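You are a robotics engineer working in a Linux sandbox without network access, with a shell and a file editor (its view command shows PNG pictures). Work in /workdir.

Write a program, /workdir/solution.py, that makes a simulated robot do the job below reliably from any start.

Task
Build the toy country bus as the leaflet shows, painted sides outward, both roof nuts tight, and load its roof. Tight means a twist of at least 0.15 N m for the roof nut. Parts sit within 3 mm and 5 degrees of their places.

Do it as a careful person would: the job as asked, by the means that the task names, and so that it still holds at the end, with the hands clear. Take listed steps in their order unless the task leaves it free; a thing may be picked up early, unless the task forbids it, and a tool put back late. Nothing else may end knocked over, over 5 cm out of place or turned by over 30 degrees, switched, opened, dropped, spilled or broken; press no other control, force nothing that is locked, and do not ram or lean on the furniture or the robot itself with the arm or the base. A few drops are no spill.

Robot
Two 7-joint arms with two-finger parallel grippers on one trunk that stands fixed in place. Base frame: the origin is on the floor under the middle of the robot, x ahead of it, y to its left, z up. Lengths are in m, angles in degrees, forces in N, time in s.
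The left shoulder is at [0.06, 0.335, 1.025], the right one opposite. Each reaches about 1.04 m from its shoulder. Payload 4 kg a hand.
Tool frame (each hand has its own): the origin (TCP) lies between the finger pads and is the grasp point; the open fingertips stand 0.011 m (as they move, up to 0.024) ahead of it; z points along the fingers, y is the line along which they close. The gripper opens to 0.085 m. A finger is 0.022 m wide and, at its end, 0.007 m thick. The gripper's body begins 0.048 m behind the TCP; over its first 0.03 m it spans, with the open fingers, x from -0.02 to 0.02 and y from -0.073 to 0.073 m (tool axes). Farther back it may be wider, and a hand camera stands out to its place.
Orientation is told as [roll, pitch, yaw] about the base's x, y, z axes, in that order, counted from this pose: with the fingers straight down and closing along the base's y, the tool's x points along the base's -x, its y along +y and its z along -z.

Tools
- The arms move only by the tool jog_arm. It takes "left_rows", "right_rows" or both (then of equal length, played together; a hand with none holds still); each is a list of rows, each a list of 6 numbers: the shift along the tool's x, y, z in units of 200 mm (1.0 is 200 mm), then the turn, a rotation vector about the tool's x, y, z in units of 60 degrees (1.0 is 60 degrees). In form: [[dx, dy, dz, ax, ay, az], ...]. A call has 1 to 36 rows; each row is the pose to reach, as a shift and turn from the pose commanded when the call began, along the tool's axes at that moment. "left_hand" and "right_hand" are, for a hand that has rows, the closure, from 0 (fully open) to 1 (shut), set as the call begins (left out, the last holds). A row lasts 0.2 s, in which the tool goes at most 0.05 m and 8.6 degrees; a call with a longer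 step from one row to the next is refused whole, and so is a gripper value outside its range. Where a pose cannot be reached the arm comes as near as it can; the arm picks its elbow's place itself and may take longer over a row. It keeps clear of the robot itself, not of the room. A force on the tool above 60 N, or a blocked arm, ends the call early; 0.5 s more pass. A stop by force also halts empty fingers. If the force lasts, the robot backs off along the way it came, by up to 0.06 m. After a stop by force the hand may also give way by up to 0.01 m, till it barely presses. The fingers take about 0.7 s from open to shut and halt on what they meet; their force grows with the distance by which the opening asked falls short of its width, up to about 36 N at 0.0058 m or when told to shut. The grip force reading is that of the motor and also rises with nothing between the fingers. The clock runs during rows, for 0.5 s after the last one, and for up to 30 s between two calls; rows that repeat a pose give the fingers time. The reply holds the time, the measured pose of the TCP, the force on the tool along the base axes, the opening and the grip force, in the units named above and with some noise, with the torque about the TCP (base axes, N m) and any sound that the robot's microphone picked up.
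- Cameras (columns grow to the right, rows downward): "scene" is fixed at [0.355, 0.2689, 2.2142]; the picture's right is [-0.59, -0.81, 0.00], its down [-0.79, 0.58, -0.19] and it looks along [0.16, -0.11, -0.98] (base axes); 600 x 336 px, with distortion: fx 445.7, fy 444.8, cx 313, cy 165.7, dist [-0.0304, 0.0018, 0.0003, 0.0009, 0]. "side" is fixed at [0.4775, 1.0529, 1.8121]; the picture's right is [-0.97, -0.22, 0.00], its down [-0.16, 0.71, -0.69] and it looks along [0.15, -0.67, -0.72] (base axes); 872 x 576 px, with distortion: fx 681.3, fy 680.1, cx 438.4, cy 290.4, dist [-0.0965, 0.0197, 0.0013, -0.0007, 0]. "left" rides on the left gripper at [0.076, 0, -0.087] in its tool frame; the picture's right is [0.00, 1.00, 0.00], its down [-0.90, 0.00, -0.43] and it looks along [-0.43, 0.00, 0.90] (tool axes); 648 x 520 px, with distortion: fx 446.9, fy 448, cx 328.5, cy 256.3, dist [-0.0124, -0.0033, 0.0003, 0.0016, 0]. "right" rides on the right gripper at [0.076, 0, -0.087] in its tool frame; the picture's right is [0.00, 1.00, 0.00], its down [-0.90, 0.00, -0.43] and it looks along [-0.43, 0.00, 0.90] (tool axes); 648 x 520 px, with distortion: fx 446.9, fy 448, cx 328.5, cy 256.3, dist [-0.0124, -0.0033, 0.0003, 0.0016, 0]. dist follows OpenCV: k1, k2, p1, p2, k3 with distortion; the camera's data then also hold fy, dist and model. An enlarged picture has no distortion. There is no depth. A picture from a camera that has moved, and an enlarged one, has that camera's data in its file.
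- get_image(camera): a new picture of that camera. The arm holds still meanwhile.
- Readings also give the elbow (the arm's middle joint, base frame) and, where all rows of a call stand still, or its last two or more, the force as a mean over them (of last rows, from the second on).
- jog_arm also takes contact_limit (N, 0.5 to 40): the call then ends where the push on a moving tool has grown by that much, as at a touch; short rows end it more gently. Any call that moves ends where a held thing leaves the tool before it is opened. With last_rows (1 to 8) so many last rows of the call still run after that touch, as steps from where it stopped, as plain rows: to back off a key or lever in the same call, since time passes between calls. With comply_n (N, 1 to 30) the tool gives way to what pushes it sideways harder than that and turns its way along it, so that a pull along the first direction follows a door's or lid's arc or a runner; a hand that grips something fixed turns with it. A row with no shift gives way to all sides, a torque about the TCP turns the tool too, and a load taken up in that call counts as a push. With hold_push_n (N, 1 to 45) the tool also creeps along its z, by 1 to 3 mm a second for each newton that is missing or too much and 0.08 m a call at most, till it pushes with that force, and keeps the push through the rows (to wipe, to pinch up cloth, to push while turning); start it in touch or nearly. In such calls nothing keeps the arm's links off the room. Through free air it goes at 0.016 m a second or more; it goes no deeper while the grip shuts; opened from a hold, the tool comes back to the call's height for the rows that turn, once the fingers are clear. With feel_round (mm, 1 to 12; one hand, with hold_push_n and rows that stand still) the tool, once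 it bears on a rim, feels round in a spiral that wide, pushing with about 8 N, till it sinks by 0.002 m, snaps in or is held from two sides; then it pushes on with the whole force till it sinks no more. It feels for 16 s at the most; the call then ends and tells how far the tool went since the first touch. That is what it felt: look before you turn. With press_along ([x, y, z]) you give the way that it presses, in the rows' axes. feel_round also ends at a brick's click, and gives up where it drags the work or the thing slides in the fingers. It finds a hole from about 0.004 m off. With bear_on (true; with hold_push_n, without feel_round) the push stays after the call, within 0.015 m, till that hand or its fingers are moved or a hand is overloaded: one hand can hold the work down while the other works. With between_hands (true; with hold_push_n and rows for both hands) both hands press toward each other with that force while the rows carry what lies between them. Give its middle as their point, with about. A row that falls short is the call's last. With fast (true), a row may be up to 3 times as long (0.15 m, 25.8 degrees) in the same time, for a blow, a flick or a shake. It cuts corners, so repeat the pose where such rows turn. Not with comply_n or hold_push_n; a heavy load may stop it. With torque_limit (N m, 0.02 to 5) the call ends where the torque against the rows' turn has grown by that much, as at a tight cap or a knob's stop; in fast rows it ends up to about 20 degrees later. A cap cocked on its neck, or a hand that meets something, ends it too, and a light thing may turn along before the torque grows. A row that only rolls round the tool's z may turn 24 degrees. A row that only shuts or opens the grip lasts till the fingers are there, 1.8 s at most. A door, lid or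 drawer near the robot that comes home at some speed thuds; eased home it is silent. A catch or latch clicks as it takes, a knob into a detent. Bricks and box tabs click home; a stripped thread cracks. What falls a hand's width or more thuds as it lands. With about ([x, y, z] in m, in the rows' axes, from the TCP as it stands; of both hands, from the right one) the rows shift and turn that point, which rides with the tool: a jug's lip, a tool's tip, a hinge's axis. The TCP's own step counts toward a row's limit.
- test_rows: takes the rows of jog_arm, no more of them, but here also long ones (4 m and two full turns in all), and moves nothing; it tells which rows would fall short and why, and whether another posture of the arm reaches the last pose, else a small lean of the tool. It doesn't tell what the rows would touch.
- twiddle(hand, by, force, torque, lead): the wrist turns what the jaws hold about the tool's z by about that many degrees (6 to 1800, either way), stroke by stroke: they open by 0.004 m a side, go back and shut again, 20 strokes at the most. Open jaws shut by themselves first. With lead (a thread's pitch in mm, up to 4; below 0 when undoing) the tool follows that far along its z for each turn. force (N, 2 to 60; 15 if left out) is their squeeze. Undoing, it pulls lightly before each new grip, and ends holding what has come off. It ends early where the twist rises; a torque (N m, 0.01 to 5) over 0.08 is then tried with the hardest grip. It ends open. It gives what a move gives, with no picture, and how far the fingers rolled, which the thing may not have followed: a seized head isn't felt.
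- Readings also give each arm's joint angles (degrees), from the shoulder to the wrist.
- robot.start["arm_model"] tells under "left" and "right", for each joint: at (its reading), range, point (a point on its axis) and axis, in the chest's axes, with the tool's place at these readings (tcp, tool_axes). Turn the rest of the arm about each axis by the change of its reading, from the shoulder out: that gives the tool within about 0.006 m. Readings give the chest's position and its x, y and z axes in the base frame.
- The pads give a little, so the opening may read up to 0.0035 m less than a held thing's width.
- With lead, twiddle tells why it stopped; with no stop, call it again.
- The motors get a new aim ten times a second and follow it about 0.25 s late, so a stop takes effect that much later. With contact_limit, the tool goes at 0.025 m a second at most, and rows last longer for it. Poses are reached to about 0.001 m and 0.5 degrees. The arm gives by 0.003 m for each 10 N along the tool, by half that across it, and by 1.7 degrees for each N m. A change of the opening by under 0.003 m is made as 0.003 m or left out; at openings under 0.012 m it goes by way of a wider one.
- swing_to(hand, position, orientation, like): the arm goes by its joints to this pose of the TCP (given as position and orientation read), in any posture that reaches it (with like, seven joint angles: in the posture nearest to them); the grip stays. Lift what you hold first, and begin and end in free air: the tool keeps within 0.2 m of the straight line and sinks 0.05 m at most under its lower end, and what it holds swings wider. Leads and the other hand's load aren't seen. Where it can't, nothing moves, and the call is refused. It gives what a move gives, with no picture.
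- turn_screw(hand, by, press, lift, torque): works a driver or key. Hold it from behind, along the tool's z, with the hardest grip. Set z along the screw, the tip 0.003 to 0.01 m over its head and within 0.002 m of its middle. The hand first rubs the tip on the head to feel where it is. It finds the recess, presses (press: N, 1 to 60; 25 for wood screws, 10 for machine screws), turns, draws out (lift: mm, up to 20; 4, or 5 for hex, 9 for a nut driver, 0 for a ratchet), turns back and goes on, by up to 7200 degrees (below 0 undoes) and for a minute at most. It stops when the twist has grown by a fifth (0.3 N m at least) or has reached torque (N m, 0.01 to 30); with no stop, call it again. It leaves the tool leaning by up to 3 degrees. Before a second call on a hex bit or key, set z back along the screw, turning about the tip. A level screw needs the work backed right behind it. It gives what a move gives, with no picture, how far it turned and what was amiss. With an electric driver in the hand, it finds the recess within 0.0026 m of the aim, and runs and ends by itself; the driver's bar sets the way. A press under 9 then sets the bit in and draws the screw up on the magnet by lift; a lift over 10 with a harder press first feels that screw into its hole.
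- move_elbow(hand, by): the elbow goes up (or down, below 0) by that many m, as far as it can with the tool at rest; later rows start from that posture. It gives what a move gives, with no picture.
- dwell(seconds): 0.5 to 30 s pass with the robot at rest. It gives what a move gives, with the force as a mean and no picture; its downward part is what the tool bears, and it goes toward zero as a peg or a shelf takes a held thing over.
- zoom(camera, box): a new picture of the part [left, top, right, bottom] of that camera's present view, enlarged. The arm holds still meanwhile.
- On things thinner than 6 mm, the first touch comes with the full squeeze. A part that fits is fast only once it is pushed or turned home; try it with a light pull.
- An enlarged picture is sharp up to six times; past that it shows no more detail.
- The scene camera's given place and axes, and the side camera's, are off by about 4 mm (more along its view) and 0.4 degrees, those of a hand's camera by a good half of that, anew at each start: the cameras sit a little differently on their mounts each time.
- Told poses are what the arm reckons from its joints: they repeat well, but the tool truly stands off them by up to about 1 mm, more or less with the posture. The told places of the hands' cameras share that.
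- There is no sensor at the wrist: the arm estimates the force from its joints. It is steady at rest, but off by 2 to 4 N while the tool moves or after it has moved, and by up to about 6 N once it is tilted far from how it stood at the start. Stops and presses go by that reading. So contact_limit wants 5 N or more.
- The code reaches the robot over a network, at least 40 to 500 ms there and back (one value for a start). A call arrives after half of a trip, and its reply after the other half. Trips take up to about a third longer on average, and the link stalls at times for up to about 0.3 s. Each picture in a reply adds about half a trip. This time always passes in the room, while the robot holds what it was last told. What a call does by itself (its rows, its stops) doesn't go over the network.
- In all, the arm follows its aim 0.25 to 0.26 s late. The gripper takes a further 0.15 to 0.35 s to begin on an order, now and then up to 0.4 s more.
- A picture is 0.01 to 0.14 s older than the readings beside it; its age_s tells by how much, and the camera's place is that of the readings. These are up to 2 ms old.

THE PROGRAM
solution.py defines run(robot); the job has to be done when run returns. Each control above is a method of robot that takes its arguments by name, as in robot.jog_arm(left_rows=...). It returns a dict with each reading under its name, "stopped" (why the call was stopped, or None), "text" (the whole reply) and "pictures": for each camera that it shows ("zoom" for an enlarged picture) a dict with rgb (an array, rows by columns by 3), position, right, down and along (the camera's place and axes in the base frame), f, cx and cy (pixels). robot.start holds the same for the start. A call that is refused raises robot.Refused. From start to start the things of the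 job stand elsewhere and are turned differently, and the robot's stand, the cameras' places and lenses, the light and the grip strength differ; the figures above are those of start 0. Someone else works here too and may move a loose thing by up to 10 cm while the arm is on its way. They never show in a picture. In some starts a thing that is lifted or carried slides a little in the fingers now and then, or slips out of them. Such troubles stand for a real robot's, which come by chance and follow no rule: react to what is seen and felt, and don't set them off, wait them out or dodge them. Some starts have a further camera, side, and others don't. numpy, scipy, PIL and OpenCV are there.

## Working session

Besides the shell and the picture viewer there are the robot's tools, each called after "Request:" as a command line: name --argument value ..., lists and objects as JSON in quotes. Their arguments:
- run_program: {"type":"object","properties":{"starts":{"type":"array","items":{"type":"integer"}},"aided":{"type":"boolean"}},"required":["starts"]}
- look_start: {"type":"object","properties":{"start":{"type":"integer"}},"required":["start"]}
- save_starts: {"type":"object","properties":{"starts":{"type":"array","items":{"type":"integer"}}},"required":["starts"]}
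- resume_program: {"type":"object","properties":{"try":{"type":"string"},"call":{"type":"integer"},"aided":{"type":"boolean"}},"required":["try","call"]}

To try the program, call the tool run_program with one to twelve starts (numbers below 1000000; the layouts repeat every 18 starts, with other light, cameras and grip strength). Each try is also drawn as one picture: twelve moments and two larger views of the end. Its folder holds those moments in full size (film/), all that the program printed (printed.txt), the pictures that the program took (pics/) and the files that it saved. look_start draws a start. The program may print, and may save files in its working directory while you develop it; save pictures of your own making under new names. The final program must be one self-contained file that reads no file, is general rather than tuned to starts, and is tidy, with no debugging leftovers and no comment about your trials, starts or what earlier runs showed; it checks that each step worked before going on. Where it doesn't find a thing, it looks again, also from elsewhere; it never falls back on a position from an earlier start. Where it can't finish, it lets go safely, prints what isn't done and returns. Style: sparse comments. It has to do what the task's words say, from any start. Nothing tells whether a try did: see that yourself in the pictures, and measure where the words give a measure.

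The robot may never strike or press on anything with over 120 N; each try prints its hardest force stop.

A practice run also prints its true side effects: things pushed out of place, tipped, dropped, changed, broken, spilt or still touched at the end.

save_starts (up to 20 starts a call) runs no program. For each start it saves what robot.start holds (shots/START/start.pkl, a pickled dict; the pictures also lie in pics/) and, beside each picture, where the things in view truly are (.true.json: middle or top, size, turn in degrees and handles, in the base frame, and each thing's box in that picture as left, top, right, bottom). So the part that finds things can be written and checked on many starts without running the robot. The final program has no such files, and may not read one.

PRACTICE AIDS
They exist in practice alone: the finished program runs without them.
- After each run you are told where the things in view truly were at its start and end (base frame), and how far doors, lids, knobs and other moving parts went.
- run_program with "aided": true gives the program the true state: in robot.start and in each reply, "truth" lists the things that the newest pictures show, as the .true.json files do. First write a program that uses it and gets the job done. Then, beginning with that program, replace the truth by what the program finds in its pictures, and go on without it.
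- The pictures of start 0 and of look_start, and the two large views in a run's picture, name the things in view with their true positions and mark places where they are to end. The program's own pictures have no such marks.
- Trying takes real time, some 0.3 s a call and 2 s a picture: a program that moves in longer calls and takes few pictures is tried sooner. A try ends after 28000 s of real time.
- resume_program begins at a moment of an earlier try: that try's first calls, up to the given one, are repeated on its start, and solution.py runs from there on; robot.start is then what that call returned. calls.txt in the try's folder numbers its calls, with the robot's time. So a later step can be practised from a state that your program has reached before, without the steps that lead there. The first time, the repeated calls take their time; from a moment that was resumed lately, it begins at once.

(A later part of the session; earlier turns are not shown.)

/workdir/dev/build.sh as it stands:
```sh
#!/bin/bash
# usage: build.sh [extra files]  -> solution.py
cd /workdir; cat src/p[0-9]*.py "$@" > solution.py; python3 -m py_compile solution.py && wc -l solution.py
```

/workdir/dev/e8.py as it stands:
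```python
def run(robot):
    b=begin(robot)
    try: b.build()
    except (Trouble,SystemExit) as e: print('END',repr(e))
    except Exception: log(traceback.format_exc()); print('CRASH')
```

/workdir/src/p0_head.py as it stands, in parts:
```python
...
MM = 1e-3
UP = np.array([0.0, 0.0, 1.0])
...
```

```bash
cd /workdir && cat src/p7_bench.py src/p8_job.py
```

```text
# ---------------------------------------------------------------- the table and what is known to be on it

TABLE = frame((0.87, 0.08, 0.74))
SEARCH_ORDER = ['chassis', 'roof', 'leaflet', 'tailboard', 'windscreen', 'bonnet', *(f'{paint} seat' for paint in SEAT_X),
                'board', 'board', 'crest', 'ladder', 'grille', 'sack', 'oranges', 'suitcase', 'nut', 'nut', 'wheel', 'churn']
SURE, FOUND = 0.68, 1.45


class Thing:
    def __init__(self, kind):
        self.kind, self.shape = kind, SHAPES[kind]
        self.pose, self.base = None, None


class Bench:
    """Keeps track of the things and moves the arms among them."""

    def __init__(self, robot):
        self.robot = robot
        self.arms = [Arm(robot, hand) for hand in HANDS]
        self.table = TABLE
        self.things = [Thing(kind) for kind in SEARCH_ORDER]
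        self.chassis, self.roof = self.things[:2]
        self.active, self.assemblies = None, {}

    def family(self, thing):
        """The thing and all that is fitted on it."""
        return [thing] + [rider for part in self.things if part.base is thing for rider in self.family(part)]

    def put(self, thing, T):
        shift = T @ inv(thing.pose)
        for member in self.family(thing):
            member.pose = shift @ member.pose

    def placed(self, without=()):
        return [(t.shape, t.pose) for t in self.things if t.pose is not None and t not in without]

    def relief(self, without=()):
        return Relief(self.placed([*without, *(arm.held for arm in self.arms)]), self.table)

    def assembly(self, members):
        """One shape for things that are fitted together, in the frame of the first."""
        key = tuple(members)
        if len(key) == 1:
            return key[0].shape
        if key not in self.assemblies:
            back = inv(key[0].pose)
            self.assemblies[key] = Shape([solid.moved(back @ t.pose) for t in key for solid in t.shape.solids], 3.0)
        return self.assemblies[key]

    # ------------------------------------------------------------ moving

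    def headroom(self, arm, relief, T, opening=None, grade=-1):
        """How far the hand, with what it holds, must rise from the pose to stand clear."""
        lift = max(hand_lift(relief, width, T[:3, :3], T[None, :3, 3], grade % len(MARGINS))[0]
                   for width in {arm.width, opening or arm.width})
        return max(lift, relief.lift(apply(T @ arm.grip, arm.held.shape.cloud), grade)) if arm.held else lift

    def move(self, arm, goal, opening=None, **options):
        """A straight move in free air."""
        stopped = arm.glide(goal, opening, **options)
        if stopped and stopped != 'out of reach':
            raise Trouble(f'the {arm.hand} arm was stopped: {stopped}')
        if arm.held and arm.width < arm.span - 5 * MM:
            raise Trouble(f'the {arm.held.kind} left the hand')
        arm.settle()

    def travel(self, arm, goal, opening=None):
        """Up, across and down to the goal, which the hand must be able to reach from above."""
        if self.active not in (None, arm):
            self.park(self.active)
        self.active = arm
        relief, start = self.relief(), arm.tool
        way = [arm.within(T) for T in [start] + arm.line(arm.aim, goal, 12 * MM)]
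        height = max(T[2, 3] + self.headroom(arm, relief, T, opening) for T in way)
        if height > start[2, 3] + MM:
            self.move(arm, raised(arm.aim @ arm.bias, height - start[2, 3]))
        self.move(arm, raised(goal, max(0, height - goal[2, 3])), opening)
        if height > goal[2, 3] + 0.2 * MM:
            self.move(arm, goal, step=30 * MM)

    def park(self, arm):
        self.active = None
        self.travel(arm, tool_pose((0.42, 0.55 * arm.side, 1.03), 180, (0, -15)))
        self.active = None

    # ------------------------------------------------------------ looking

    def view_from(self, eye, target, arms=None):
        """A view by whichever open hand gets there most easily."""
        poses = {arm: arm.viewpoint(eye, target) for arm in arms or self.arms}
        arm = max(poses, key=lambda a: min(a.slack(poses[a]), 30 * MM) + 5 * MM * (a is self.active))
        goal = arm.within(poses[arm])
        self.travel(arm, raised(goal, max(0, self.headroom(arm, self.relief(), goal, WIDE))), WIDE)
        return arm, arm.picture()

    def overview(self, shift=0.0):
        """Views of the whole table from above and from its near side."""
        x, level = self.table[0, 3] - 0.16 + shift, self.table[2, 3]
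        views = []
        for arm, rows in zip(self.arms, ((0.1, 0.3, 0.5), (0.0, -0.17, -0.34))):
            stations = [((0.43, rows[0] + 0.1 * arm.side, level + 0.36), (x + 0.07, rows[0], level))]
            stations += [((x, y + shift, level + 0.41), (x, y + shift, level)) for y in rows]
            pictures = [self.view_from(eye, target, [arm])[1] for eye, target in stations]
            arm.calibrate(pictures)
            views += [arm.view(picture) for picture in pictures]
        return views

    def sights(self, views, without=()):
        sights = [Colours(view, self.table) for view in views]
        for sight, (shape, T) in itertools.product(sights, self.placed(without)):
            sight.open &= ~silhouette(sight.view, shape, T, 1)
        return sights

    def survey(self):
        """Finds the table and everything on it."""
        views = []
        for shift in (0.0, -0.05):
            views += self.overview(shift)
            self.table, _ = fit(SHAPES['table'], TABLE, views, np.r_[10 * MM, 10 * MM, 0.1 * MM, np.radians([0.01, 0.01, 1])])
            self.park(self.active)
            sights = self.sights(views + [View(self.robot.get_image(camera='scene')['pictures']['scene'])])
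            for thing in (t for t in self.things if t.pose is None):
                leaflet = thing.kind == 'leaflet'
                yaws = range(-135, -44, 5) if leaflet else [0] if thing.kind in ROUND else range(0, 360, 10)
                found = search(sights if leaflet else sights[:-1], thing.shape, np.eye(4), self.table, self.placed(), yaws)
                if found and found[0][0] > FOUND:
                    thing.pose = found[0][1]
                    for sight in sights:
                        sight.open &= ~silhouette(sight.view, thing.shape, thing.pose, 1)
            if all(thing.pose is not None for thing in self.things):
                break
        for thing in (t for t in self.things if t.pose is not None):
            self.orient(thing, views)

    def orient(self, thing, views):
        """Tells a part's front from its back by its mark; one without a mark is turned like the bus."""
        if thing.shape.mark:
            score = mark_score(self.sights(views, [thing]), thing.shape, thing.pose)
            if abs(score) < 0.7:
                middle = apply(thing.pose, thing.shape.middle)
                across = thing.pose[:3, int(thing.kind == 'board')]
                looks = [self.view_from(middle + 0.24 * UP + side * 0.13 * across, middle) for side in (1, -1)]
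                score += 2 * mark_score(self.sights([arm.view(picture) for arm, picture in looks], [thing]), thing.shape, thing.pose)
        elif thing.kind in ALIKE_BOTH_WAYS and self.chassis.pose is not None:
            score = thing.pose[:3, 0] @ self.chassis.pose[:3, 0]
        else:
            return
        if score < 0:
            thing.pose = thing.pose @ turn('z', 180)

    def refit(self, shape, T, view, near, far, without, axes=None):
        """A fit with the usual doubt, or with a wide one where that is clearly better."""
        others = self.placed(without)
        close, wide = (fit(shape, T, [view], sigma, others, axes) for sigma in (near, far))
        if wide[1] > close[1] + 0.06:
            return fit(shape, wide[0], [view], near, others, axes)
        return close

    def confirm(self, thing, view):
        """Corrects the pose of a thing, and of what is fitted on it. False if it isn't there."""
        members = [thing] + [t for t in self.things if t.base is thing and t is not self.roof]
        near, far = (np.r_[mm * MM, mm * MM, 0.8 * MM, np.radians([0.15, 0.15, degrees])] for mm, degrees in ((1.5, 1), (8, 6)))
        T, quality = self.refit(self.assembly(members), thing.pose, view, near, far, members)
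        if quality > SURE:
            self.put(thing, T)
        return quality > SURE

    def confirm_held(self, arm, view):
        """Corrects where the held part sits in the fingers. False if it isn't seen there."""
        thing = arm.held
        sag = 2.0 if thing is self.roof else 0.3
        near, far = (np.r_[mm * MM, 0.3 * MM, mm * MM, np.radians([sag, degrees, 0.3])] for mm, degrees in ((1, 0.7), (6, 8)))
        T, quality = self.refit(thing.shape, view.tool @ arm.grip, view, near, far, [thing], view.tool[:3, :3])
        if quality > SURE:
            arm.grip = inv(view.tool) @ T
        thing.pose = view.tool @ arm.grip
        return quality > SURE

    def refind(self, thing):
        """Searches for a thing that isn't where it was: near that place first, then on the whole table."""
        members = self.family(thing)
        shape, views = self.assembly(members), []
        x, y, _ = apply(thing.pose, thing.shape.middle)
        level = self.table[2, 3]
        for everywhere in (False, True):
            if everywhere:
                views += self.overview()
            else:
                for dx, dy in ((-0.04, -0.09), (-0.04, 0.09), (-0.16, 0)):
                    arm, picture = self.view_from((min(x, 0.8) + dx, y + dy, level + 0.38), (x, y + dy / 2, level))
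                    views.append(arm.view(picture))
            sights = self.sights(views, members)
            found = search(sights, shape, np.eye(4), self.table, self.placed(members),
                           [0] if thing.kind in ROUND else range(0, 360, 10))
            if found and found[0][0] > FOUND:
                self.put(thing, found[0][1])
                return self.orient(thing, views)
        raise Trouble(f'the {thing.kind} was not found')


# ---------------------------------------------------------------- building the bus

PEG, STUD = 9 * MM, 16 * MM
TOUCH = 8
BERTH = (-0.255, -0.11)


def variants(thing, T, half=False):
    """The poses that come to the same as T."""
    return [T @ turn('z', angle) for angle in (range(0, 180 if half else 360, 30) if thing.kind in ROUND else [0])]


def misfit(shape, T, goal):
    """How far the shape's foot stands above its place at the most, and how far beside it."""
    foot = 0.8 * shape.points[shape.points[:, 2] < shape.points[:, 2].min() + MM]
    off = apply(T, foot) - apply(goal, foot)
    return off[:, 2].max(), np.linalg.norm(off[:, :2], axis=1).max()


class Builder(Bench):
    def plan(self, thing, goals, start=None, **limits):
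        """The best way to carry a thing, from its own place or another, to one of the goals."""
        after = self.relief([thing])
        before = self.relief() if start is None else Relief(self.placed([thing]) + [(thing.shape, start)], self.table)
        starts = [(T, 0.0) for T in variants(thing, thing.pose if start is None else start, half=True)]
        return best_plan(self.arms, thing.shape, starts, goals, before, after, **limits)

    def take(self, thing, plan):
        """Looks at the thing from close by and grasps it."""
        arm, twirl = plan.arm, inv(thing.pose) @ plan.start
        look = plan.start @ plan.grasp @ frame((0, 0, -35 * MM))
        self.travel(arm, arm.within(raised(look, max(0, self.headroom(arm, self.relief(), look, plan.opening)))), plan.opening)
        if not self.confirm(thing.base or thing, arm.look()):
            self.refind(self.chassis if thing.base else thing)
            raise Trouble(f'the {thing.kind} was not where it had been')
        if misfit(thing.shape, thing.pose @ twirl, plan.start)[1] > 6 * MM:
            raise Trouble(f'the {thing.kind} has moved')
        thing.pose = thing.pose @ twirl
        goal = thing.pose @ plan.grasp
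        self.travel(arm, raised(goal, max(8 * MM, self.headroom(arm, self.relief(), goal, grade=4))))
        if arm.glide(goal, step=10 * MM, contact_limit=TOUCH) and arm.tool[2, 3] > goal[2, 3] + 3 * MM:
            raise Trouble(f'something is in the way of the {thing.kind}')
        slip = untwist(inv(arm.tool) @ goal) * (1, 0, 1, 0, 1, 0)
        if not -5 * MM < arm.jaws(0) - plan.width < 2 * MM:
            arm.jaws(plan.opening)
            raise Trouble(f'the fingers missed the {thing.kind}')
        arm.held, arm.grip, arm.span = thing, twist(slip) @ inv(plan.grasp), plan.width

    def let_go(self, arm):
        arm.held.pose, arm.held = arm.tool @ arm.grip, None
        arm.jaws(min(WIDE, arm.span + 5 * MM))

    def set_down(self, arm, goal):
        """Stands the held part on the table."""
        thing = arm.held
        self.travel(arm, raised(goal @ inv(arm.grip), 15 * MM))
        self.confirm_held(arm, arm.look())
        self.move(arm, raised(goal @ inv(arm.grip), 6 * MM))
        arm.glide(raised(goal @ inv(arm.grip), -1.5 * MM), step=4 * MM, contact_limit=TOUCH)
        self.let_go(arm)
        thing.pose = upright(*thing.pose[:2, 3], goal[2, 3], yaw_of(thing.pose))

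    def spots(self, thing, banned=()):
        """Free places on the table, the handiest first, each as upright poses with their costs."""
        relief = Relief(self.placed([thing]) + list(banned), self.table)
        free = cv2.distanceTransform((relief.maps[0] < self.table[2, 3] + 2 * MM).astype(np.uint8), cv2.DIST_L2, 5) * MM
        grid = table_grid(self.table, 12 * MM)[:28].reshape(-1, 3)
        bearing = yaw_of(self.chassis.pose)
        turns = range(0, 360, 30) if thing.kind in ROUND else (0, -45, 45, -90, 90, 135, -135, 180)
        poses = [turn('z', bearing + angle) for angle in turns]
        gaps = []
        for T in poses:
            points = grid[:, None] + apply(T, thing.shape.cloud[::4])
            cells = relief.cells(points)
            gaps.append(free[cells[..., 0], cells[..., 1]].min(1) * on_table(self.table, points, 15 * MM).all(1))
        far = np.min([np.linalg.norm((grid - arm.shoulder)[:, :2], axis=1) for arm in self.arms], axis=0)
        score = (np.minimum(gaps[0], 45 * MM) - 0.5 * np.maximum(far - 0.63, 0)
                 - 0.04 * np.linalg.norm(grid - thing.pose[:3, 3], axis=1)) - (gaps[0] < 15 * MM)
        while score.max() > -0.2:
            k = score.argmax()
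            yield [(frame(grid[k]) @ T, 0 if thing.kind in ROUND else abs(angle) / 90)
                   for T, angle, room_left in zip(poses, turns, gaps) if room_left[k] >= 15 * MM]
            score[np.linalg.norm(grid - grid[k], axis=1) < 50 * MM] = -1

    def restand(self, thing, banned=(), suits=lambda T: True):
        """Carries a loose thing to a free place that suits."""
        for goals in itertools.islice(self.spots(thing, banned), 10):
            plan = self.plan(thing, goals)
            if plan and suits(plan.goal):
                self.take(thing, plan)
                return self.set_down(plan.arm, plan.goal)
        raise Trouble(f'no way was found to move the {thing.kind}')

    def line_up(self, arm, base, place, height, offset=np.zeros(3)):
        """Brings the held part to that height over its place, going by the pictures."""
        thing = arm.held
        for _ in range(4):
            view = arm.look()
            if not self.confirm_held(arm, view):
                raise Trouble(f'the {thing.kind} is not seen in the fingers')
            if not self.confirm(base, view) and thing is not self.roof:
                raise Trouble('the bus is not seen under the hand')
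            goal = frame(offset) @ base.pose @ place
            above, beside = misfit(thing.shape, thing.pose, goal)
            if above < height + 4 * MM and beside < 0.7 * MM:
                return
            if above > height + 4 * MM:
                self.move(arm, raised(goal, (thing.pose - goal)[2, 3]) @ inv(arm.grip))
            if arm.glide(raised(goal, height) @ inv(arm.grip), step=10 * MM, contact_limit=TOUCH):
                self.move(arm, raised(arm.tool, 6 * MM))
            elif above < height + 4 * MM and beside < 2 * MM:
                return
            arm.settle()

    def insert(self, arm, base, place, drop):
        """Lowers the held part onto its pegs until it is home, or the drop above that."""
        thing = arm.held
        length = STUD if thing is self.roof else PEG
        goal = base.pose @ place @ inv(arm.grip)
        self.travel(arm, arm.within(raised(goal, max(length + 4 * MM, self.headroom(arm, self.relief(), goal, grade=2)))))
        ahead, aside = np.cross(goal[:3, 1], UP), goal[:3, 1]
        for offset in (0 * ahead, 0 * ahead, ahead, -ahead, aside, -aside):
            self.line_up(arm, base, place, length + 3 * MM, 1.5 * MM * offset)
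            goal = frame(1.5 * MM * offset) @ base.pose @ place
            for push in (TOUCH, 20, 40):
                arm.glide(raised(goal, drop - (0 if drop else push * 0.3 * MM)) @ inv(arm.grip), step=3 * MM, contact_limit=push)
                view = arm.look()
                self.confirm_held(arm, view), self.confirm(base, view)
                above, _ = misfit(thing.shape, thing.pose, base.pose @ place)
                if above < drop + 2.2 * MM:
                    return
                if above > length - 2.5 * MM:
                    break
            self.move(arm, raised(arm.tool, length + 3 * MM - (thing.pose - goal)[2, 3]))
        raise Trouble(f'the {thing.kind} did not go onto its pegs')

    def press(self, arm, thing, tool):
        """Pushes a part home with the shut fingers, at the place where they held it."""
        self.move(arm, raised(arm.tool, 12 * MM))
        arm.jaws(0)
        top = apply(thing.pose, thing.shape.points)[:, 2].max()
        low = apply(tool, hand_cloud(0)[0])[:, 2].min()
        arm.glide(raised(tool, top - low - 8 * MM), step=4 * MM, contact_limit=20)

    def check(self, arm, thing, base, place):
        """Draws the hand back and sees whether the part sits in its place."""
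        self.move(arm, raised(arm.tool, 30 * MM))
        thing.pose = base.pose @ place
        view = arm.look()
        self.confirm(base, view)
        T, quality = self.refit(thing.shape, base.pose @ place, view, spread(0.8, 0.6), spread(4, 4), [thing])
        above, beside = misfit(thing.shape, T, base.pose @ place)
        if quality < SURE or max(above, beside) > 2.5 * MM:
            thing.pose = T
            raise Trouble(f'the {thing.kind} does not sit in its place')
        thing.pose, thing.base = base.pose @ place, base

    def goals(self, thing, T):
        drops = (0, 3, 4.5) if thing.kind == 'board' else (0,)
        return [(raised(U, drop * MM), 0.3 * drop) for U in variants(thing, T) for drop in drops]

    def install(self, thing, base, place):
        """Takes a loose part to its place, by way of the table if no grasp serves both ends."""
        limits = dict(leans=[0]) if thing.kind == 'nut' else {}
        plan = self.plan(thing, self.goals(thing, base.pose @ place), **limits)
        if not plan:
            self.restand(thing, suits=lambda T: self.plan(thing, self.goals(thing, base.pose @ place), T, **limits))
            plan = self.plan(thing, self.goals(thing, base.pose @ place), **limits)
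            if not plan:
                raise Trouble(f'no grasp takes the {thing.kind} to its place')
        arm, drop = plan.arm, (plan.goal - base.pose @ place)[2, 3]
        place = inv(base.pose) @ raised(plan.goal, -drop)
        if thing is self.roof:
            self.travel(arm, arm.within(raised(plan.goal @ plan.grasp, 20 * MM)), WIDE)
            self.confirm(base, arm.look())
        self.take(thing, plan)
        if thing.kind == 'nut':
            self.screw_on(arm, base, place)
        else:
            self.insert(arm, base, place, drop)
            tool = arm.tool
            self.let_go(arm)
            if drop > MM:
                thing.pose = base.pose @ place
                self.press(arm, thing, tool)
        self.check(arm, thing, base, place)

    def drag(self, handle, way):
        """Slides the bus through the poses by a part that is fitted on it."""
        bus, relative = self.family(self.chassis), inv(self.chassis.pose) @ handle.pose
        plan = best_plan(self.arms, handle.shape, [(handle.pose, 0)], [(way[-1] @ relative, 0)], self.relief(), self.relief(bus))
        if not plan:
            raise Trouble('no grasp was found to move the bus')
        self.take(handle, plan)
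        arm = plan.arm
        arm.held, level = None, arm.tool[2, 3]
        for T in way:
            goal = T @ relative @ inv(arm.grip)
            stopped = arm.glide(raised(goal, level - goal[2, 3]), step=12 * MM)
            self.put(self.chassis, arm.tool @ arm.grip @ inv(relative))
            if stopped:
                break
        arm.jaws(plan.opening)
        self.put(self.chassis, upright(*self.chassis.pose[:2, 3], way[-1][2, 3], yaw_of(self.chassis.pose)))
        self.move(arm, raised(arm.tool, 45 * MM))
        if not self.confirm(self.chassis, arm.look()):
            self.refind(self.chassis)

    def swept(self, way):
        """The chassis at short steps along a way."""
        poses = [self.chassis.pose] + way
        return [(self.chassis.shape, A @ twist(share * untwist(inv(A) @ B)))
                for A, B in zip(poses, poses[1:]) for share in np.linspace(0, 1, 8)]

    def nudge(self, handle):
        """Draws the bus as near as the loose things allow."""
        relief, T = self.relief(self.family(self.chassis)), self.chassis.pose
        outline = self.chassis.shape.cloud * (1, 1, 0) + (0, 0, 10 * MM) - self.chassis.shape.points[:, 2].min() * -UP
        poses = [frame((-dx, 0, 0)) @ T @ turn('z', angle) for dx in np.arange(0, 70 * MM, 5 * MM) for angle in range(-8, 9, 2)]
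        poses = [U for U in poses if relief.lift(apply(U, outline), 4) < 0]
        goal = min(poses, key=lambda U: apply(U, (-60 * MM, 0, 0))[0] + abs(wrap(yaw_of(U) + 90)) * MM, default=T)
        if gap(goal, T)[0] > 8 * MM:
            self.drag(handle, [goal])

    def berth(self, handle):
        """Clears a lane and slides the bus to where both hands reach it from straight above."""
        T = self.chassis.pose
        x, y, _ = apply(self.table, (*BERTH, 0))
        way = [upright(x, T[1, 3], T[2, 3], yaw_of(self.table) - 90), upright(x, y, T[2, 3], yaw_of(self.table) - 90)]
        lane = self.swept(way)
        relief = Relief(lane, self.table)
        for thing in self.things:
            if thing not in self.family(self.chassis) and thing.kind != 'leaflet':
                if relief.lift(apply(thing.pose, thing.shape.cloud) * (1, 1, 0) + (self.table[2, 3] + 8 * MM) * UP, 4) > 0:
                    self.persist(self.restand, thing, lane)
        self.drag(handle, way)

    def recover(self, thing):
        """After a failed step: stands down what is still held, or finds what was lost."""
        for arm in (a for a in self.arms if a.held):
            if arm.jaws(0) > arm.span - 5 * MM:
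                self.set_down(arm, next(self.spots(arm.held))[0][0])
            else:
                lost, arm.held = arm.held, None
                lost.pose = arm.tool @ arm.grip
                self.refind(lost)

    def persist(self, step, thing, *arguments):
        for attempt in range(5):
            try:
                return step(thing, *arguments)
            except Trouble as trouble:
                print(f'Trying again: {trouble}.')
                self.recover(thing)
        raise Trouble(f'the step with the {thing.kind} failed again and again')

    def build(self):
        self.survey()
        for kind, base, (x, y, z, yaw) in STEPS:
            self.step(kind, self.chassis if base == 'chassis' else self.roof, upright(x * MM, y * MM, z * MM, yaw))

    def step(self, kind, base, place):
        loose = [t for t in self.things if t.kind == kind and not t.base and t.pose is not None]
        if not loose:
            raise Trouble(f'the {kind} was not found')
        thing = loose[0]
        self.persist(self.install, thing, base, place)
        if kind == 'bonnet':
            self.persist(self.nudge, thing)
        if kind == 'teal seat':
            self.persist(self.berth, next(t for t in self.things if t.kind == 'orange seat'))

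    def screw_on(self, arm, base, place):
        raise SystemExit
```

View /workdir/start0/pics/000_side.png

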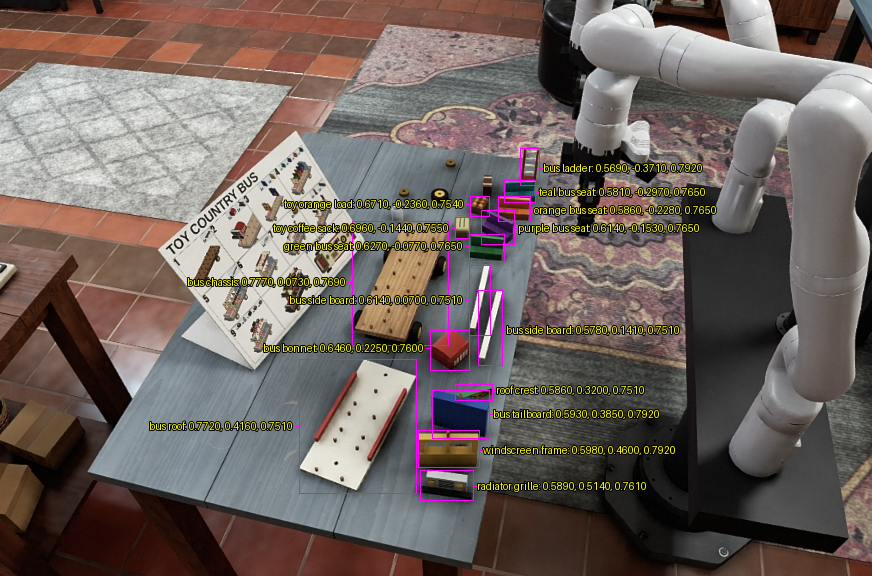

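```bash
cd /workdir && python3 - <<'E'
import re
s=open('src/p8_job.py').read()
s=s.replace("outline = self.chassis.shape.cloud * (1, 1, 0) + (0, 0, 10 * MM) - self.chassis.shape.points[:, 2].min() * -UP","outline = self.chassis.shape.cloud * (1, 1, 0) - 40 * MM * UP")
open('src/p8_job.py','w').write(s)
E
dev/build.sh dev/hook.py dev/e8.py
```

```text
1487 solution.py
```

Request:
run_program --starts '[0,13]'

```text
start 0: the program ran to its end; ended at 639 s after 376 calls; force stops 0; side effects: none; picture: runs/012_start0/film.png
truly, at the start (base frame, m): bus chassis middle [0.777, 0.073, 0.769], turned -92.0 degrees; radiator grille middle [0.589, 0.514, 0.761], turned -86.0 degrees; bus bonnet middle [0.646, 0.225, 0.76], turned -118.0 degrees; windscreen frame middle [0.598, 0.46, 0.792], turned -77.0 degrees; bus tailboard middle [0.593, 0.385, 0.792], turned -94.0 degrees; green bus seat middle [0.627, -0.077, 0.765], turned -86.0 degrees; orange bus seat middle [0.586, -0.228, 0.765], turned -84.0 degrees; purple bus seat middle [0.614, -0.153, 0.765], turned -116.0 degrees; teal bus seat middle [0.581, -0.297, 0.765], turned -73.0 degrees; bus side board middle [0.578, 0.141, 0.751], turned -91.0 degrees; bus side board middle [0.614, 0.07, 0.751], turned -89.0 degrees; bus roof middle [0.772, 0.416, 0.751], turned -99.0 degrees; roof crest middle [0.586, 0.32, 0.751], turned -56.0 degrees; bus ladder middle [0.569, -0.371, 0.792], turned -86.0 degrees; toy coffee sack middle [0.696, -0.144, 0.755], turned -81.0 degrees; toy orange load middle [0.671, -0.236, 0.754], turned -100.0 degrees
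truly, at the end (base frame, m): bus chassis middle [0.619, -0.022, 0.769], turned -89.0 degrees; radiator grille middle [0.617, 0.142, 0.811], turned -89.0 degrees; bus bonnet middle [0.618, 0.1, 0.81], turned -91.0 degrees; windscreen frame middle [0.618, 0.061, 0.842], turned -89.0 degrees; bus tailboard middle [0.621, -0.145, 0.842], turned -89.0 degrees; green bus seat middle [0.619, 0.023, 0.815], turned -89.0 degrees; orange bus seat middle [0.619, -0.018, 0.815], turned -89.0 degrees; purple bus seat middle [0.62, -0.061, 0.815], turned -89.0 degrees; teal bus seat middle [0.621, -0.103, 0.815], turned -89.0 degrees; bus side board middle [0.627, 0.489, 0.751], turned -82.0 degrees; bus side board middle [0.567, 0.477, 0.751], turned -82.0 degrees; bus roof middle [0.772, 0.416, 0.751], turned -99.0 degrees; roof crest middle [0.586, 0.32, 0.751], turned -56.0 degrees; bus ladder middle [0.569, -0.371, 0.792], turned -86.0 degrees; toy coffee sack middle [0.579, -0.281, 0.755], turned -82.0 degrees; toy orange load middle [0.671, -0.236, 0.754], turned -100.0 degrees
Trying again: the chassis was not found.
Trying again: the chassis was not found.
Trying again: the chassis was not found.
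Trying again: the chassis was not found.
Trying again: the chassis was not found.
END Trouble('the step with the orange seat failed again and again')

start 13: the program ran to its end; ended at 407 s after 263 calls; force stops 0; side effects: none; picture: runs/012_start13/film.png
truly, at the start (base frame, m): bus chassis middle [0.779, 0.06, 0.769], turned -83.0 degrees; radiator grille middle [0.657, 0.516, 0.761], turned -87.0 degrees; bus bonnet middle [0.609, 0.212, 0.76], turned -91.0 degrees; windscreen frame middle [0.664, 0.454, 0.792], turned -69.0 degrees; bus tailboard middle [0.651, 0.355, 0.792], turned -69.0 degrees; green bus seat middle [0.584, -0.069, 0.765], turned -83.0 degrees; orange bus seat middle [0.612, -0.211, 0.765], turned -108.0 degrees; purple bus seat middle [0.59, -0.14, 0.765], turned -93.0 degrees; teal bus seat middle [0.579, -0.277, 0.765], turned -106.0 degrees; bus side board middle [0.55, 0.064, 0.751], turned -91.0 degrees; bus side board middle [0.668, 0.108, 0.751], turned -90.0 degrees; bus roof middle [0.83, 0.43, 0.751], turned -70.0 degrees; roof crest middle [0.611, 0.285, 0.751], turned -106.0 degrees; bus ladder middle [0.626, -0.339, 0.792], turned -113.0 degrees; toy coffee sack middle [0.655, -0.082, 0.755], turned -90.0 degrees; toy orange load middle [0.695, -0.229, 0.754], turned -82.0 degrees
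truly, at the end (base frame, m): bus chassis middle [0.752, 0.042, 0.769], turned -87.0 degrees; radiator grille middle [0.742, 0.205, 0.811], turned -87.0 degrees; bus bonnet middle [0.745, 0.164, 0.81], turned -88.0 degrees; windscreen frame middle [0.747, 0.125, 0.842], turned -87.0 degrees; bus tailboard middle [0.759, -0.08, 0.842], turned -87.0 degrees; green bus seat middle [0.749, 0.087, 0.815], turned -87.0 degrees; orange bus seat middle [0.752, 0.045, 0.815], turned -87.0 degrees; purple bus seat middle [0.591, -0.172, 0.765], turned -89.0 degrees; teal bus seat middle [0.579, -0.277, 0.765], turned -106.0 degrees; bus side board middle [0.55, 0.064, 0.751], turned -91.0 degrees; bus side board middle [0.668, 0.108, 0.751], turned -90.0 degrees; bus roof middle [0.83, 0.43, 0.751], turned -70.0 degrees; roof crest middle [0.611, 0.285, 0.751], turned -106.0 degrees; bus ladder middle [0.626, -0.339, 0.792], turned -113.0 degrees; toy coffee sack middle [0.655, -0.082, 0.755], turned -90.0 degrees; toy orange load middle [0.695, -0.229, 0.754], turned -82.0 degrees
Trying again: the bus is not seen under the hand.
Trying again: the bus is not seen under the hand.
Trying again: the bus is not seen under the hand.
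Trying again: the bus is not seen under the hand.
Trying again: the bus is not seen under the hand.
END Trouble('the step with the purple seat failed again and again')
```

```bash
cd /workdir && cut -c1-200 runs/012_start0/log.txt | head -230
```

```text
  search chassis 2.24(778.1 74.7)-92 2.22(777.9 74.8)-92 2.22(778.1 74.9)-92
  search roof 2.27(771.5 417.2)-99 2.27(771.6 417.1)-99 1.97(771.6 417.9)81
  search leaflet 2.04(964.7 155.3)-105 2.03(965.1 155.3)-105 1.97(966.2 155.6)-105
  search tailboard 1.97(592.1 386.4)-94 1.93(592.0 386.5)-94 1.35(592.0 386.5)86
  search windscreen 1.93(597.0 463.4)103 1.93(597.0 463.4)103 1.93(597.0 463.4)-77
  search bonnet 2.20(645.9 226.1)62 2.20(645.9 226.1)62 2.20(645.9 226.1)-118
  search green seat 2.21(627.6 -75.5)-86 2.21(627.6 -75.5)-86 2.21(627.7 -75.5)-86
  search orange seat 2.10(587.6 -227.4)-83 2.09(588.4 -227.8)-83 1.50(587.7 -228.5)97
  search purple seat 2.16(614.9 -151.9)-116 2.16(614.8 -151.9)-116 1.80(614.7 -152.5)63
  search teal seat 2.13(582.6 -295.6)-73 2.13(582.9 -295.6)-73 2.13(582.9 -295.6)-73
  search board 2.24(614.6 70.9)-89 2.24(614.6 70.9)-89 2.22(578.0 142.1)-91
  search board 2.22(577.9 142.1)-91 2.22(578.0 142.1)-91 1.72(578.0 142.2)89
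  search crest 2.28(586.0 320.8)-56 2.28(585.9 320.8)-56 1.99(585.9 320.8)124
  search ladder 1.94(570.0 -369.4)94 1.94(570.0 -369.4)94 1.92(569.9 -369.4)-86
  search grille 1.93(588.1 510.5)-86 1.88(588.1 510.5)-86 1.18(935.0 -31.8)-166
  search sack 1.86(697.4 -142.2)98 1.86(697.4 -142.2)98 1.86(697.4 -142.2)98
  search oranges 2.12(672.3 -234.5)80 2.12(672.3 -234.5)80 2.12(672.3 -234.5)80
  search suitcase 2.13(667.2 -309.1)-82 2.13(667.2 -309.0)-82 2.13(667.2 -309.1)-82
  search nut 2.12(780.0 -395.8)6 2.12(780.0 -395.8)3 2.08(868.0 -248.2)3
  search nut 2.09(868.0 -248.2)3 2.08(868.0 -248.2)3 2.08(868.0 -248.2)4
  search wheel 1.94(777.8 -256.2)1 1.94(777.8 -256.2)1 1.94(777.8 -256.2)1
  search churn 1.94(859.0 -156.2)13 1.93(859.0 -156.3)-9 1.30(1138.8 -44.6)6
  mark not blue 1.07
  mark black 0.17
  mark black -1.02
  mark not cream 1.51
  mark not cream 1.31
  mark not green 0.7
  mark not green 1.64
== #28 t83 cpu48 bonnet
 #28 t83 take bonnet m3.9 left w56 o68 at (0.0 0.0 30.5) yaw 152>178 lean (-4.7 -8.8) ease 179 34 from (645.9 226.1) to (782.1 196.7)
   #31 fit bonnet q0.99 (-0.6 -0.1 0.7)(0.1 0.1 -0.0)
     misfit take (0.7 0.7)
   #35 gripped 55.9 (-0.2 0.0 -0.1)(0.0 -0.0 0.0)
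   #39 fit bonnet held q0.96 (0.3 0.0 0.2)(0.2 -0.4 -0.0)
   #39 fit chassis q0.91 (-0.8 -0.3 0.2)(-0.0 -0.1 -0.1)
     misfit line_up (13.6 0.9)
   #42 fit bonnet held q0.96 (0.1 -0.1 0.2)(-0.0 -0.1 0.0)
   #42 fit chassis q0.92 (0.1 -0.1 0.0)(-0.1 -0.2 0.0)
     misfit insert (1.4 0.5)
   #45 fit chassis q0.92 (0.3 -0.0 0.8)(-0.0 -0.1 -0.1)
   #45 fit bonnet q0.98 (0.3 0.0 1.1)(0.4 -0.2 -0.2)
     misfit check (1.4 0.6)
 #45 t105 take bonnet m3.9 left w56 o68 at (0.0 0.1 30.5) yaw 178>186 lean (-0.2 -10.0) ease 36 112 from (781.7 196.3) to (699.6 195.7)
   #48 fit chassis q0.94 (-0.3 0.1 -0.5)(0.1 -0.0 -0.0)
     misfit take (-0.3 0.2)
   #52 gripped 55.9 (0.2 0.0 -0.3)(0.0 -0.0 0.0)
   #56 fit chassis q0.90 (5.8 0.9 -0.9)(0.2 -0.5 1.5)
== #56 t118 cpu51 grille
 #56 t118 take grille m3.6 left w68 o80 at (-2.5 0.0 34.5) yaw 274>278 lean (-0.0 0.0) ease 166 72 from (588.1 510.5) to (697.8 232.6)
   #60 fit grille q0.89 (0.6 -1.9 -0.1)(0.1 0.0 -0.1)
     misfit take (-0.0 2.0)
   #64 gripped 68.1 (-0.9 0.0 -0.0)(0.0 0.3 0.0)
   #68 fit grille held q0.87 (0.1 0.6 -0.9)(0.9 0.0 -0.2)
   #68 fit chassis q0.92 (0.7 -0.0 0.1)(-0.3 0.1 0.1)
     misfit line_up (42.4 1.5)
   #71 fit grille held q0.85 (-0.0 -0.1 -0.3)(0.5 0.3 0.0)
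   #71 fit chassis q0.89 (-0.3 0.0 0.3)(-0.1 0.0 0.1)
     misfit line_up (11.5 0.3)
   #73 fit grille held q0.85 (-0.0 0.1 0.2)(0.1 -0.1 -0.0)
   #73 fit chassis q0.90 (-1.1 -0.4 -0.1)(0.2 0.1 -0.6)
     misfit insert (-0.9 1.0)
   #76 fit chassis q0.90 (1.0 -0.1 -0.4)(0.1 0.0 0.4)
   #76 fit grille q0.87 (-0.2 0.1 -0.6)(0.3 0.0 0.2)
     misfit check (-0.5 0.4)
== #76 t142 cpu53 tailboard
 #76 t142 take tailboard m3.5 left w16 o28 at (0.0 -4.9 90.6) yaw 176>188 lean (-1.5 -25.0) ease 80 35 from (592.1 386.4) to (737.6 -46.3)
   #80 fit tailboard q0.98 (0.1 -0.7 -0.3)(0.0 0.0 -0.1)
     misfit take (-0.3 0.8)
   #85 gripped 15.9 (0.4 0.0 -0.3)(0.0 0.1 0.0)
   #89 fit tailboard held q0.96 (-0.5 -0.0 -1.2)(-0.1 -0.0 0.0)
   #89 fit chassis q0.91 (-0.5 0.9 0.2)(-0.1 0.1 0.0)
     misfit line_up (11.5 0.8)
   #92 fit tailboard held q0.96 (0.0 -0.0 -0.4)(-0.0 -0.0 0.0)
   #92 fit chassis q0.91 (-0.0 0.0 0.1)(-0.1 0.1 0.1)
     misfit insert (-1.6 0.3)
   #95 fit chassis q0.92 (0.6 0.5 0.7)(-0.1 -0.0 0.0)
   #95 fit tailboard q0.98 (0.4 -0.3 -0.1)(0.1 -0.3 0.1)
     misfit check (0.1 0.7)
== #95 t165 cpu54 windscreen
 #95 t165 take windscreen m3.1 left w12 o24 at (0.0 0.1 100.6) yaw 193>188 lean (0.2 0.0) ease 151 27 from (597.0 463.4) to (708.6 160.1)
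   #99 fit windscreen q0.96 (-0.1 -0.7 0.5)(-0.2 -0.0 -0.1)
     misfit take (0.6 0.9)
   #103 gripped 11.8 (-0.4 0.0 -0.4)(0.0 -0.0 0.0)
   #107 fit windscreen held q0.93 (0.1 0.0 -0.1)(-0.1 0.2 -0.0)
   #107 fit chassis q0.93 (-0.6 -0.4 -1.1)(0.1 -0.5 0.1)
     misfit line_up (44.0 1.0)
   #110 fit windscreen held q0.95 (-0.0 0.1 0.0)(0.1 0.0 0.0)
   #110 fit chassis q0.93 (0.1 -0.3 0.3)(0.0 -0.1 -0.0)
     misfit line_up (11.8 0.7)
   #113 fit windscreen held q0.94 (-0.1 0.0 -0.1)(0.0 0.1 -0.0)
   #113 fit chassis q0.92 (-0.3 -0.0 0.1)(0.0 -0.1 -0.0)
     misfit insert (1.3 0.6)
   #116 fit chassis q0.93 (0.6 0.2 1.2)(-0.0 -0.1 0.0)
   #116 fit windscreen q0.95 (0.5 0.3 0.4)(-0.2 0.6 0.3)
     misfit check (0.9 0.3)
== #116 t190 cpu56 green seat
 #116 t190 take green seat m1.9 left w74 o82 at (15.0 0.0 38.5) yaw 94>98 lean (0.0 -0.2) ease 14 24 from (627.6 -75.5) to (714.4 121.0)
   #120 fit green seat q0.98 (-1.1 -0.2 -1.7)(0.0 -0.0 -0.4)
     misfit take (-1.7 1.3)
   #123 gripped 74.0 (1.0 0.0 -0.3)(0.0 0.1 0.0)
   #127 fit green seat held q0.97 (-0.2 1.3 -1.2)(-0.4 0.1 0.3)
   #127 fit chassis q0.96 (-0.3 0.2 -0.8)(-0.0 0.2 -0.1)
     misfit line_up (13.1 1.6)
   #130 fit green seat held q0.99 (-0.2 0.2 -0.4)(-1.8 -0.3 0.1)
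   #130 fit chassis q0.95 (0.1 0.5 -0.2)(-0.1 0.0 -0.0)
     misfit insert (-0.4 0.0)
   #133 fit chassis q0.95 (0.1 -0.2 -0.0)(0.1 0.2 0.0)
   #133 fit green seat q0.98 (-0.2 0.5 -0.2)(0.2 0.4 -0.4)
     misfit check (-0.0 0.9)
== #133 t214 cpu58 orange seat
 #133 t214 take orange seat m3.6 right w8 o20 at (9.0 -5.1 57.6) yaw 187>188 lean (2.7 -19.8) ease 105 41 from (587.6 -227.4) to (720.1 79.9)
   #138 fit orange seat q0.97 (-0.5 0.5 -0.4)(-0.0 -0.0 -0.5)
     misfit take (-0.4 0.9)
   #142 gripped 8.1 (-0.0 0.0 -0.3)(0.0 0.0 0.0)
   #146 fit orange seat held q0.97 (0.2 -0.1 -1.2)(-0.3 0.4 0.0)
   #146 fit chassis q0.88 (0.4 -0.0 0.7)(-0.0 0.3 -0.0)
     misfit line_up (11.3 0.7)
   #149 fit orange seat held q0.96 (-0.9 -0.2 1.0)(-0.1 -0.2 -0.0)
   #149 fit chassis q0.87 (0.1 0.1 -0.0)(-0.0 0.1 0.0)
     misfit insert (-0.1 0.4)
   #152 fit chassis q0.90 (0.4 0.2 0.8)(-0.1 -0.1 -0.0)
   #152 fit orange seat q0.98 (0.2 0.0 -0.1)(-0.2 -0.4 0.2)
     misfit check (0.2 0.5)
== #152 t242 cpu60 purple seat
 #152 t242 take purple seat m3.8 left w8 o20 at (9.0 -2.5 56.5) yaw 154>188 lean (-4.5 -8.9) ease 35 24 from (614.9 -151.9) to (726.8 38.5)
   #156 fit purple seat q0.96 (-0.9 -0.1 -0.8)(0.0 -0.0 0.2)
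     misfit take (-0.8 0.9)
   #160 gripped 8.1 (-0.1 -0.0 0.0)(0.0 0.1 0.0)
   #164 fit purple seat held q0.98 (-0.2 -0.0 0.5)(-0.0 -0.1 0.1)
   #164 fit chassis q0.93 (-1.2 -1.0 -0.7)(-0.1 0.1 0.2)
     misfit line_up (14.2 1.4)
   #167 fit purple seat held q0.99 (-0.0 -0.0 -0.1)(0.1 -0.1 0.1)
   #167 fit chassis q0.93 (-0.4 0.2 -0.1)(-0.1 0.2 0.0)
     misfit insert (-0.9 0.5)
   #170 fit chassis q0.92 (0.6 -0.3 0.6)(0.3 -0.2 -0.1)
   #170 fit purple seat q0.99 (0.1 -0.3 -0.3)(-0.3 -0.1 0.0)
     misfit check (-0.2 0.5)
== #170 t271 cpu62 teal seat
 #170 t271 take teal seat m2.0 left w74 o85 at (12.5 0.0 38.5) yaw 107>98 lean (-28.7 -8.8) ease 38 41 from (582.6 -295.6) to (732.0 -4.1)
   #174 fit teal seat q0.96 (-1.5 -0.5 -1.3)(-0.1 -0.1 -0.1)
     misfit take (-1.3 1.6)
   #178 gripped 74.0 (-0.3 0.0 -0.2)(0.0 -0.0 0.0)
   #182 fit teal seat held q0.98 (0.1 0.1 -2.2)(-0.0 0.1 0.1)
   #182 fit chassis q0.95 (0.2 0.6 -1.5)(0.1 0.1 -0.1)
     misfit line_up (13.1 1.3)
   #185 fit teal seat held q0.98 (-0.1 0.0 -0.2)(-0.1 -0.1 0.0)
   #185 fit chassis q0.96 (-0.2 0.7 -0.0)(0.0 0.0 -0.0)
     misfit insert (-0.2 0.3)
   #188 fit chassis q0.96 (0.7 -0.1 0.4)(-0.1 -0.0 0.0)
   #188 fit teal seat q0.98 (0.1 0.6 -0.6)(-0.5 -0.4 0.1)
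     misfit check (-0.4 0.5)
 #188 t295 take board m3.3 left w12 o20 at (5.0 0.0 30.6) yaw 271>278 lean (20.0 -0.0) ease 29 121 from (614.6 70.9) to (566.5 477.0)
   #193 fit board q1.00 (-0.4 -0.3 0.6)(0.0 -0.0 0.0)
     misfit take (0.6 0.6)
   #197 gripped 11.8 (0.2 0.0 0.3)(0.0 -0.1 0.0)
   #201 fit board held q0.98 (0.1 0.0 0.2)(0.3 0.1 0.0)
 #204 t322 take board m4.0 left w12 o24 at (0.1 0.0 28.8) yaw 269>278 lean (-0.0 -0.3) ease 77 137 from (577.9 142.1) to (626.4 489.1)
   #207 fit board q1.00 (-0.2 -1.0 0.9)(-0.0 -0.0 -0.2)
     misfit take (0.9 1.1)
   #211 gripped 11.8 (-0.2 0.0 -0.2)(0.0 0.1 0.0)
   #215 fit board held q0.98 (-0.0 -0.0 -1.8)(-0.1 -0.0 -0.0)
 #218 t340 take sack m3.9 right w34 o46 at (-0.0 0.0 35.5) yaw 98>98 lean (-0.0 0.1) ease 55 141 from (697.4 -142.2) to (580.2 -279.0)
   #223 fit sack q0.92 (-0.2 0.7 -0.0)(-0.0 -0.0 0.3)
     misfit take (-0.0 0.8)
   #227 gripped 34.0 (-0.0 0.0 0.4)(0.0 -0.1 0.0)
   #231 fit sack held q0.86 (-0.0 0.3 -0.9)(0.4 0.1 0.0)
 #234 t364 take orange seat m3.8 left w8 o20 at (9.0 -2.5 56.5) yaw 188>180 lean (1.5 -9.8) ease 46 86 from (720.6 80.3) to (616.6 -25.3)
   #239 fit chassis q0.76 (-1.7 0.9 -2.3)(0.3 -0.1 0.1)
     misfit take (-2.1 2.7)
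   #242 gripped 8.1 (0.7 0.0 -0.2)(0.0 0.7 0.0)
   #247 fit chassis q0.68 (-6.8 -4.5 -0.6)(-0.3 0.2 0.4)
 #247 REFIND chassis
  search ? 
  search ? 
PRINT Trying again: the chassis was not found.
 #272 t440 take orange seat m3.1 right w26 o38 at (0.0 -7.5 24.5) yaw 181>181 lean (0.5 -30.2) ease 163 44 from (617.9 -16.6) to (616.6 -19.7)
   #274 fit chassis q0.59 (-0.3 0.6 0.2)(-0.0 -0.0 -0.4)
 #274 REFIND chassis
  search ? 
  search ? 
PRINT Trying again: the chassis was not found.
 #298 t491 take orange seat m3.1 right w26 o38 at (0.0 -7.5 24.5) yaw 181>181 lean (0.5 -30.2) ease 163 44 from (617.9 -16.6) to (616.6 -19.7)
   #300 fit chassis q0.61 (-0.9 2.5 1.7)(0.2 0.0 0.2)
 #300 REFIND chassis
  search ? 
  search ? 
PRINT Trying again: the chassis was not found.
 #324 t541 take orange seat m3.1 right w26 o38 at (0.0 -7.5 24.5) yaw 181>181 lean (0.5 -30.2) ease 163 44 from (617.9 -16.6) to (616.6 -19.7)
   #326 fit chassis q0.65 (-7.7 -7.7 2.5)(-0.2 -0.0 0.3)
 #326 REFIND chassis
  search ? 
  search ? 
PRINT Trying again: the chassis was not found.
 #350 t590 take orange seat m3.1 right w26 o38 at (0.0 -7.5 24.5) yaw 181>181 lean (0.5 -30.2) ease 163 44 from (617.9 -16.6) to (616.6 -19.7)
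   #352 fit chassis q0.62 (-1.0 2.0 2.7)(0.0 -0.1 0.2)
 #352 REFIND chassis
  search ? 
  search ? 
PRINT Trying again: the chassis was not found.
PRINT END Trouble('the step with the orange seat failed again and again')
```

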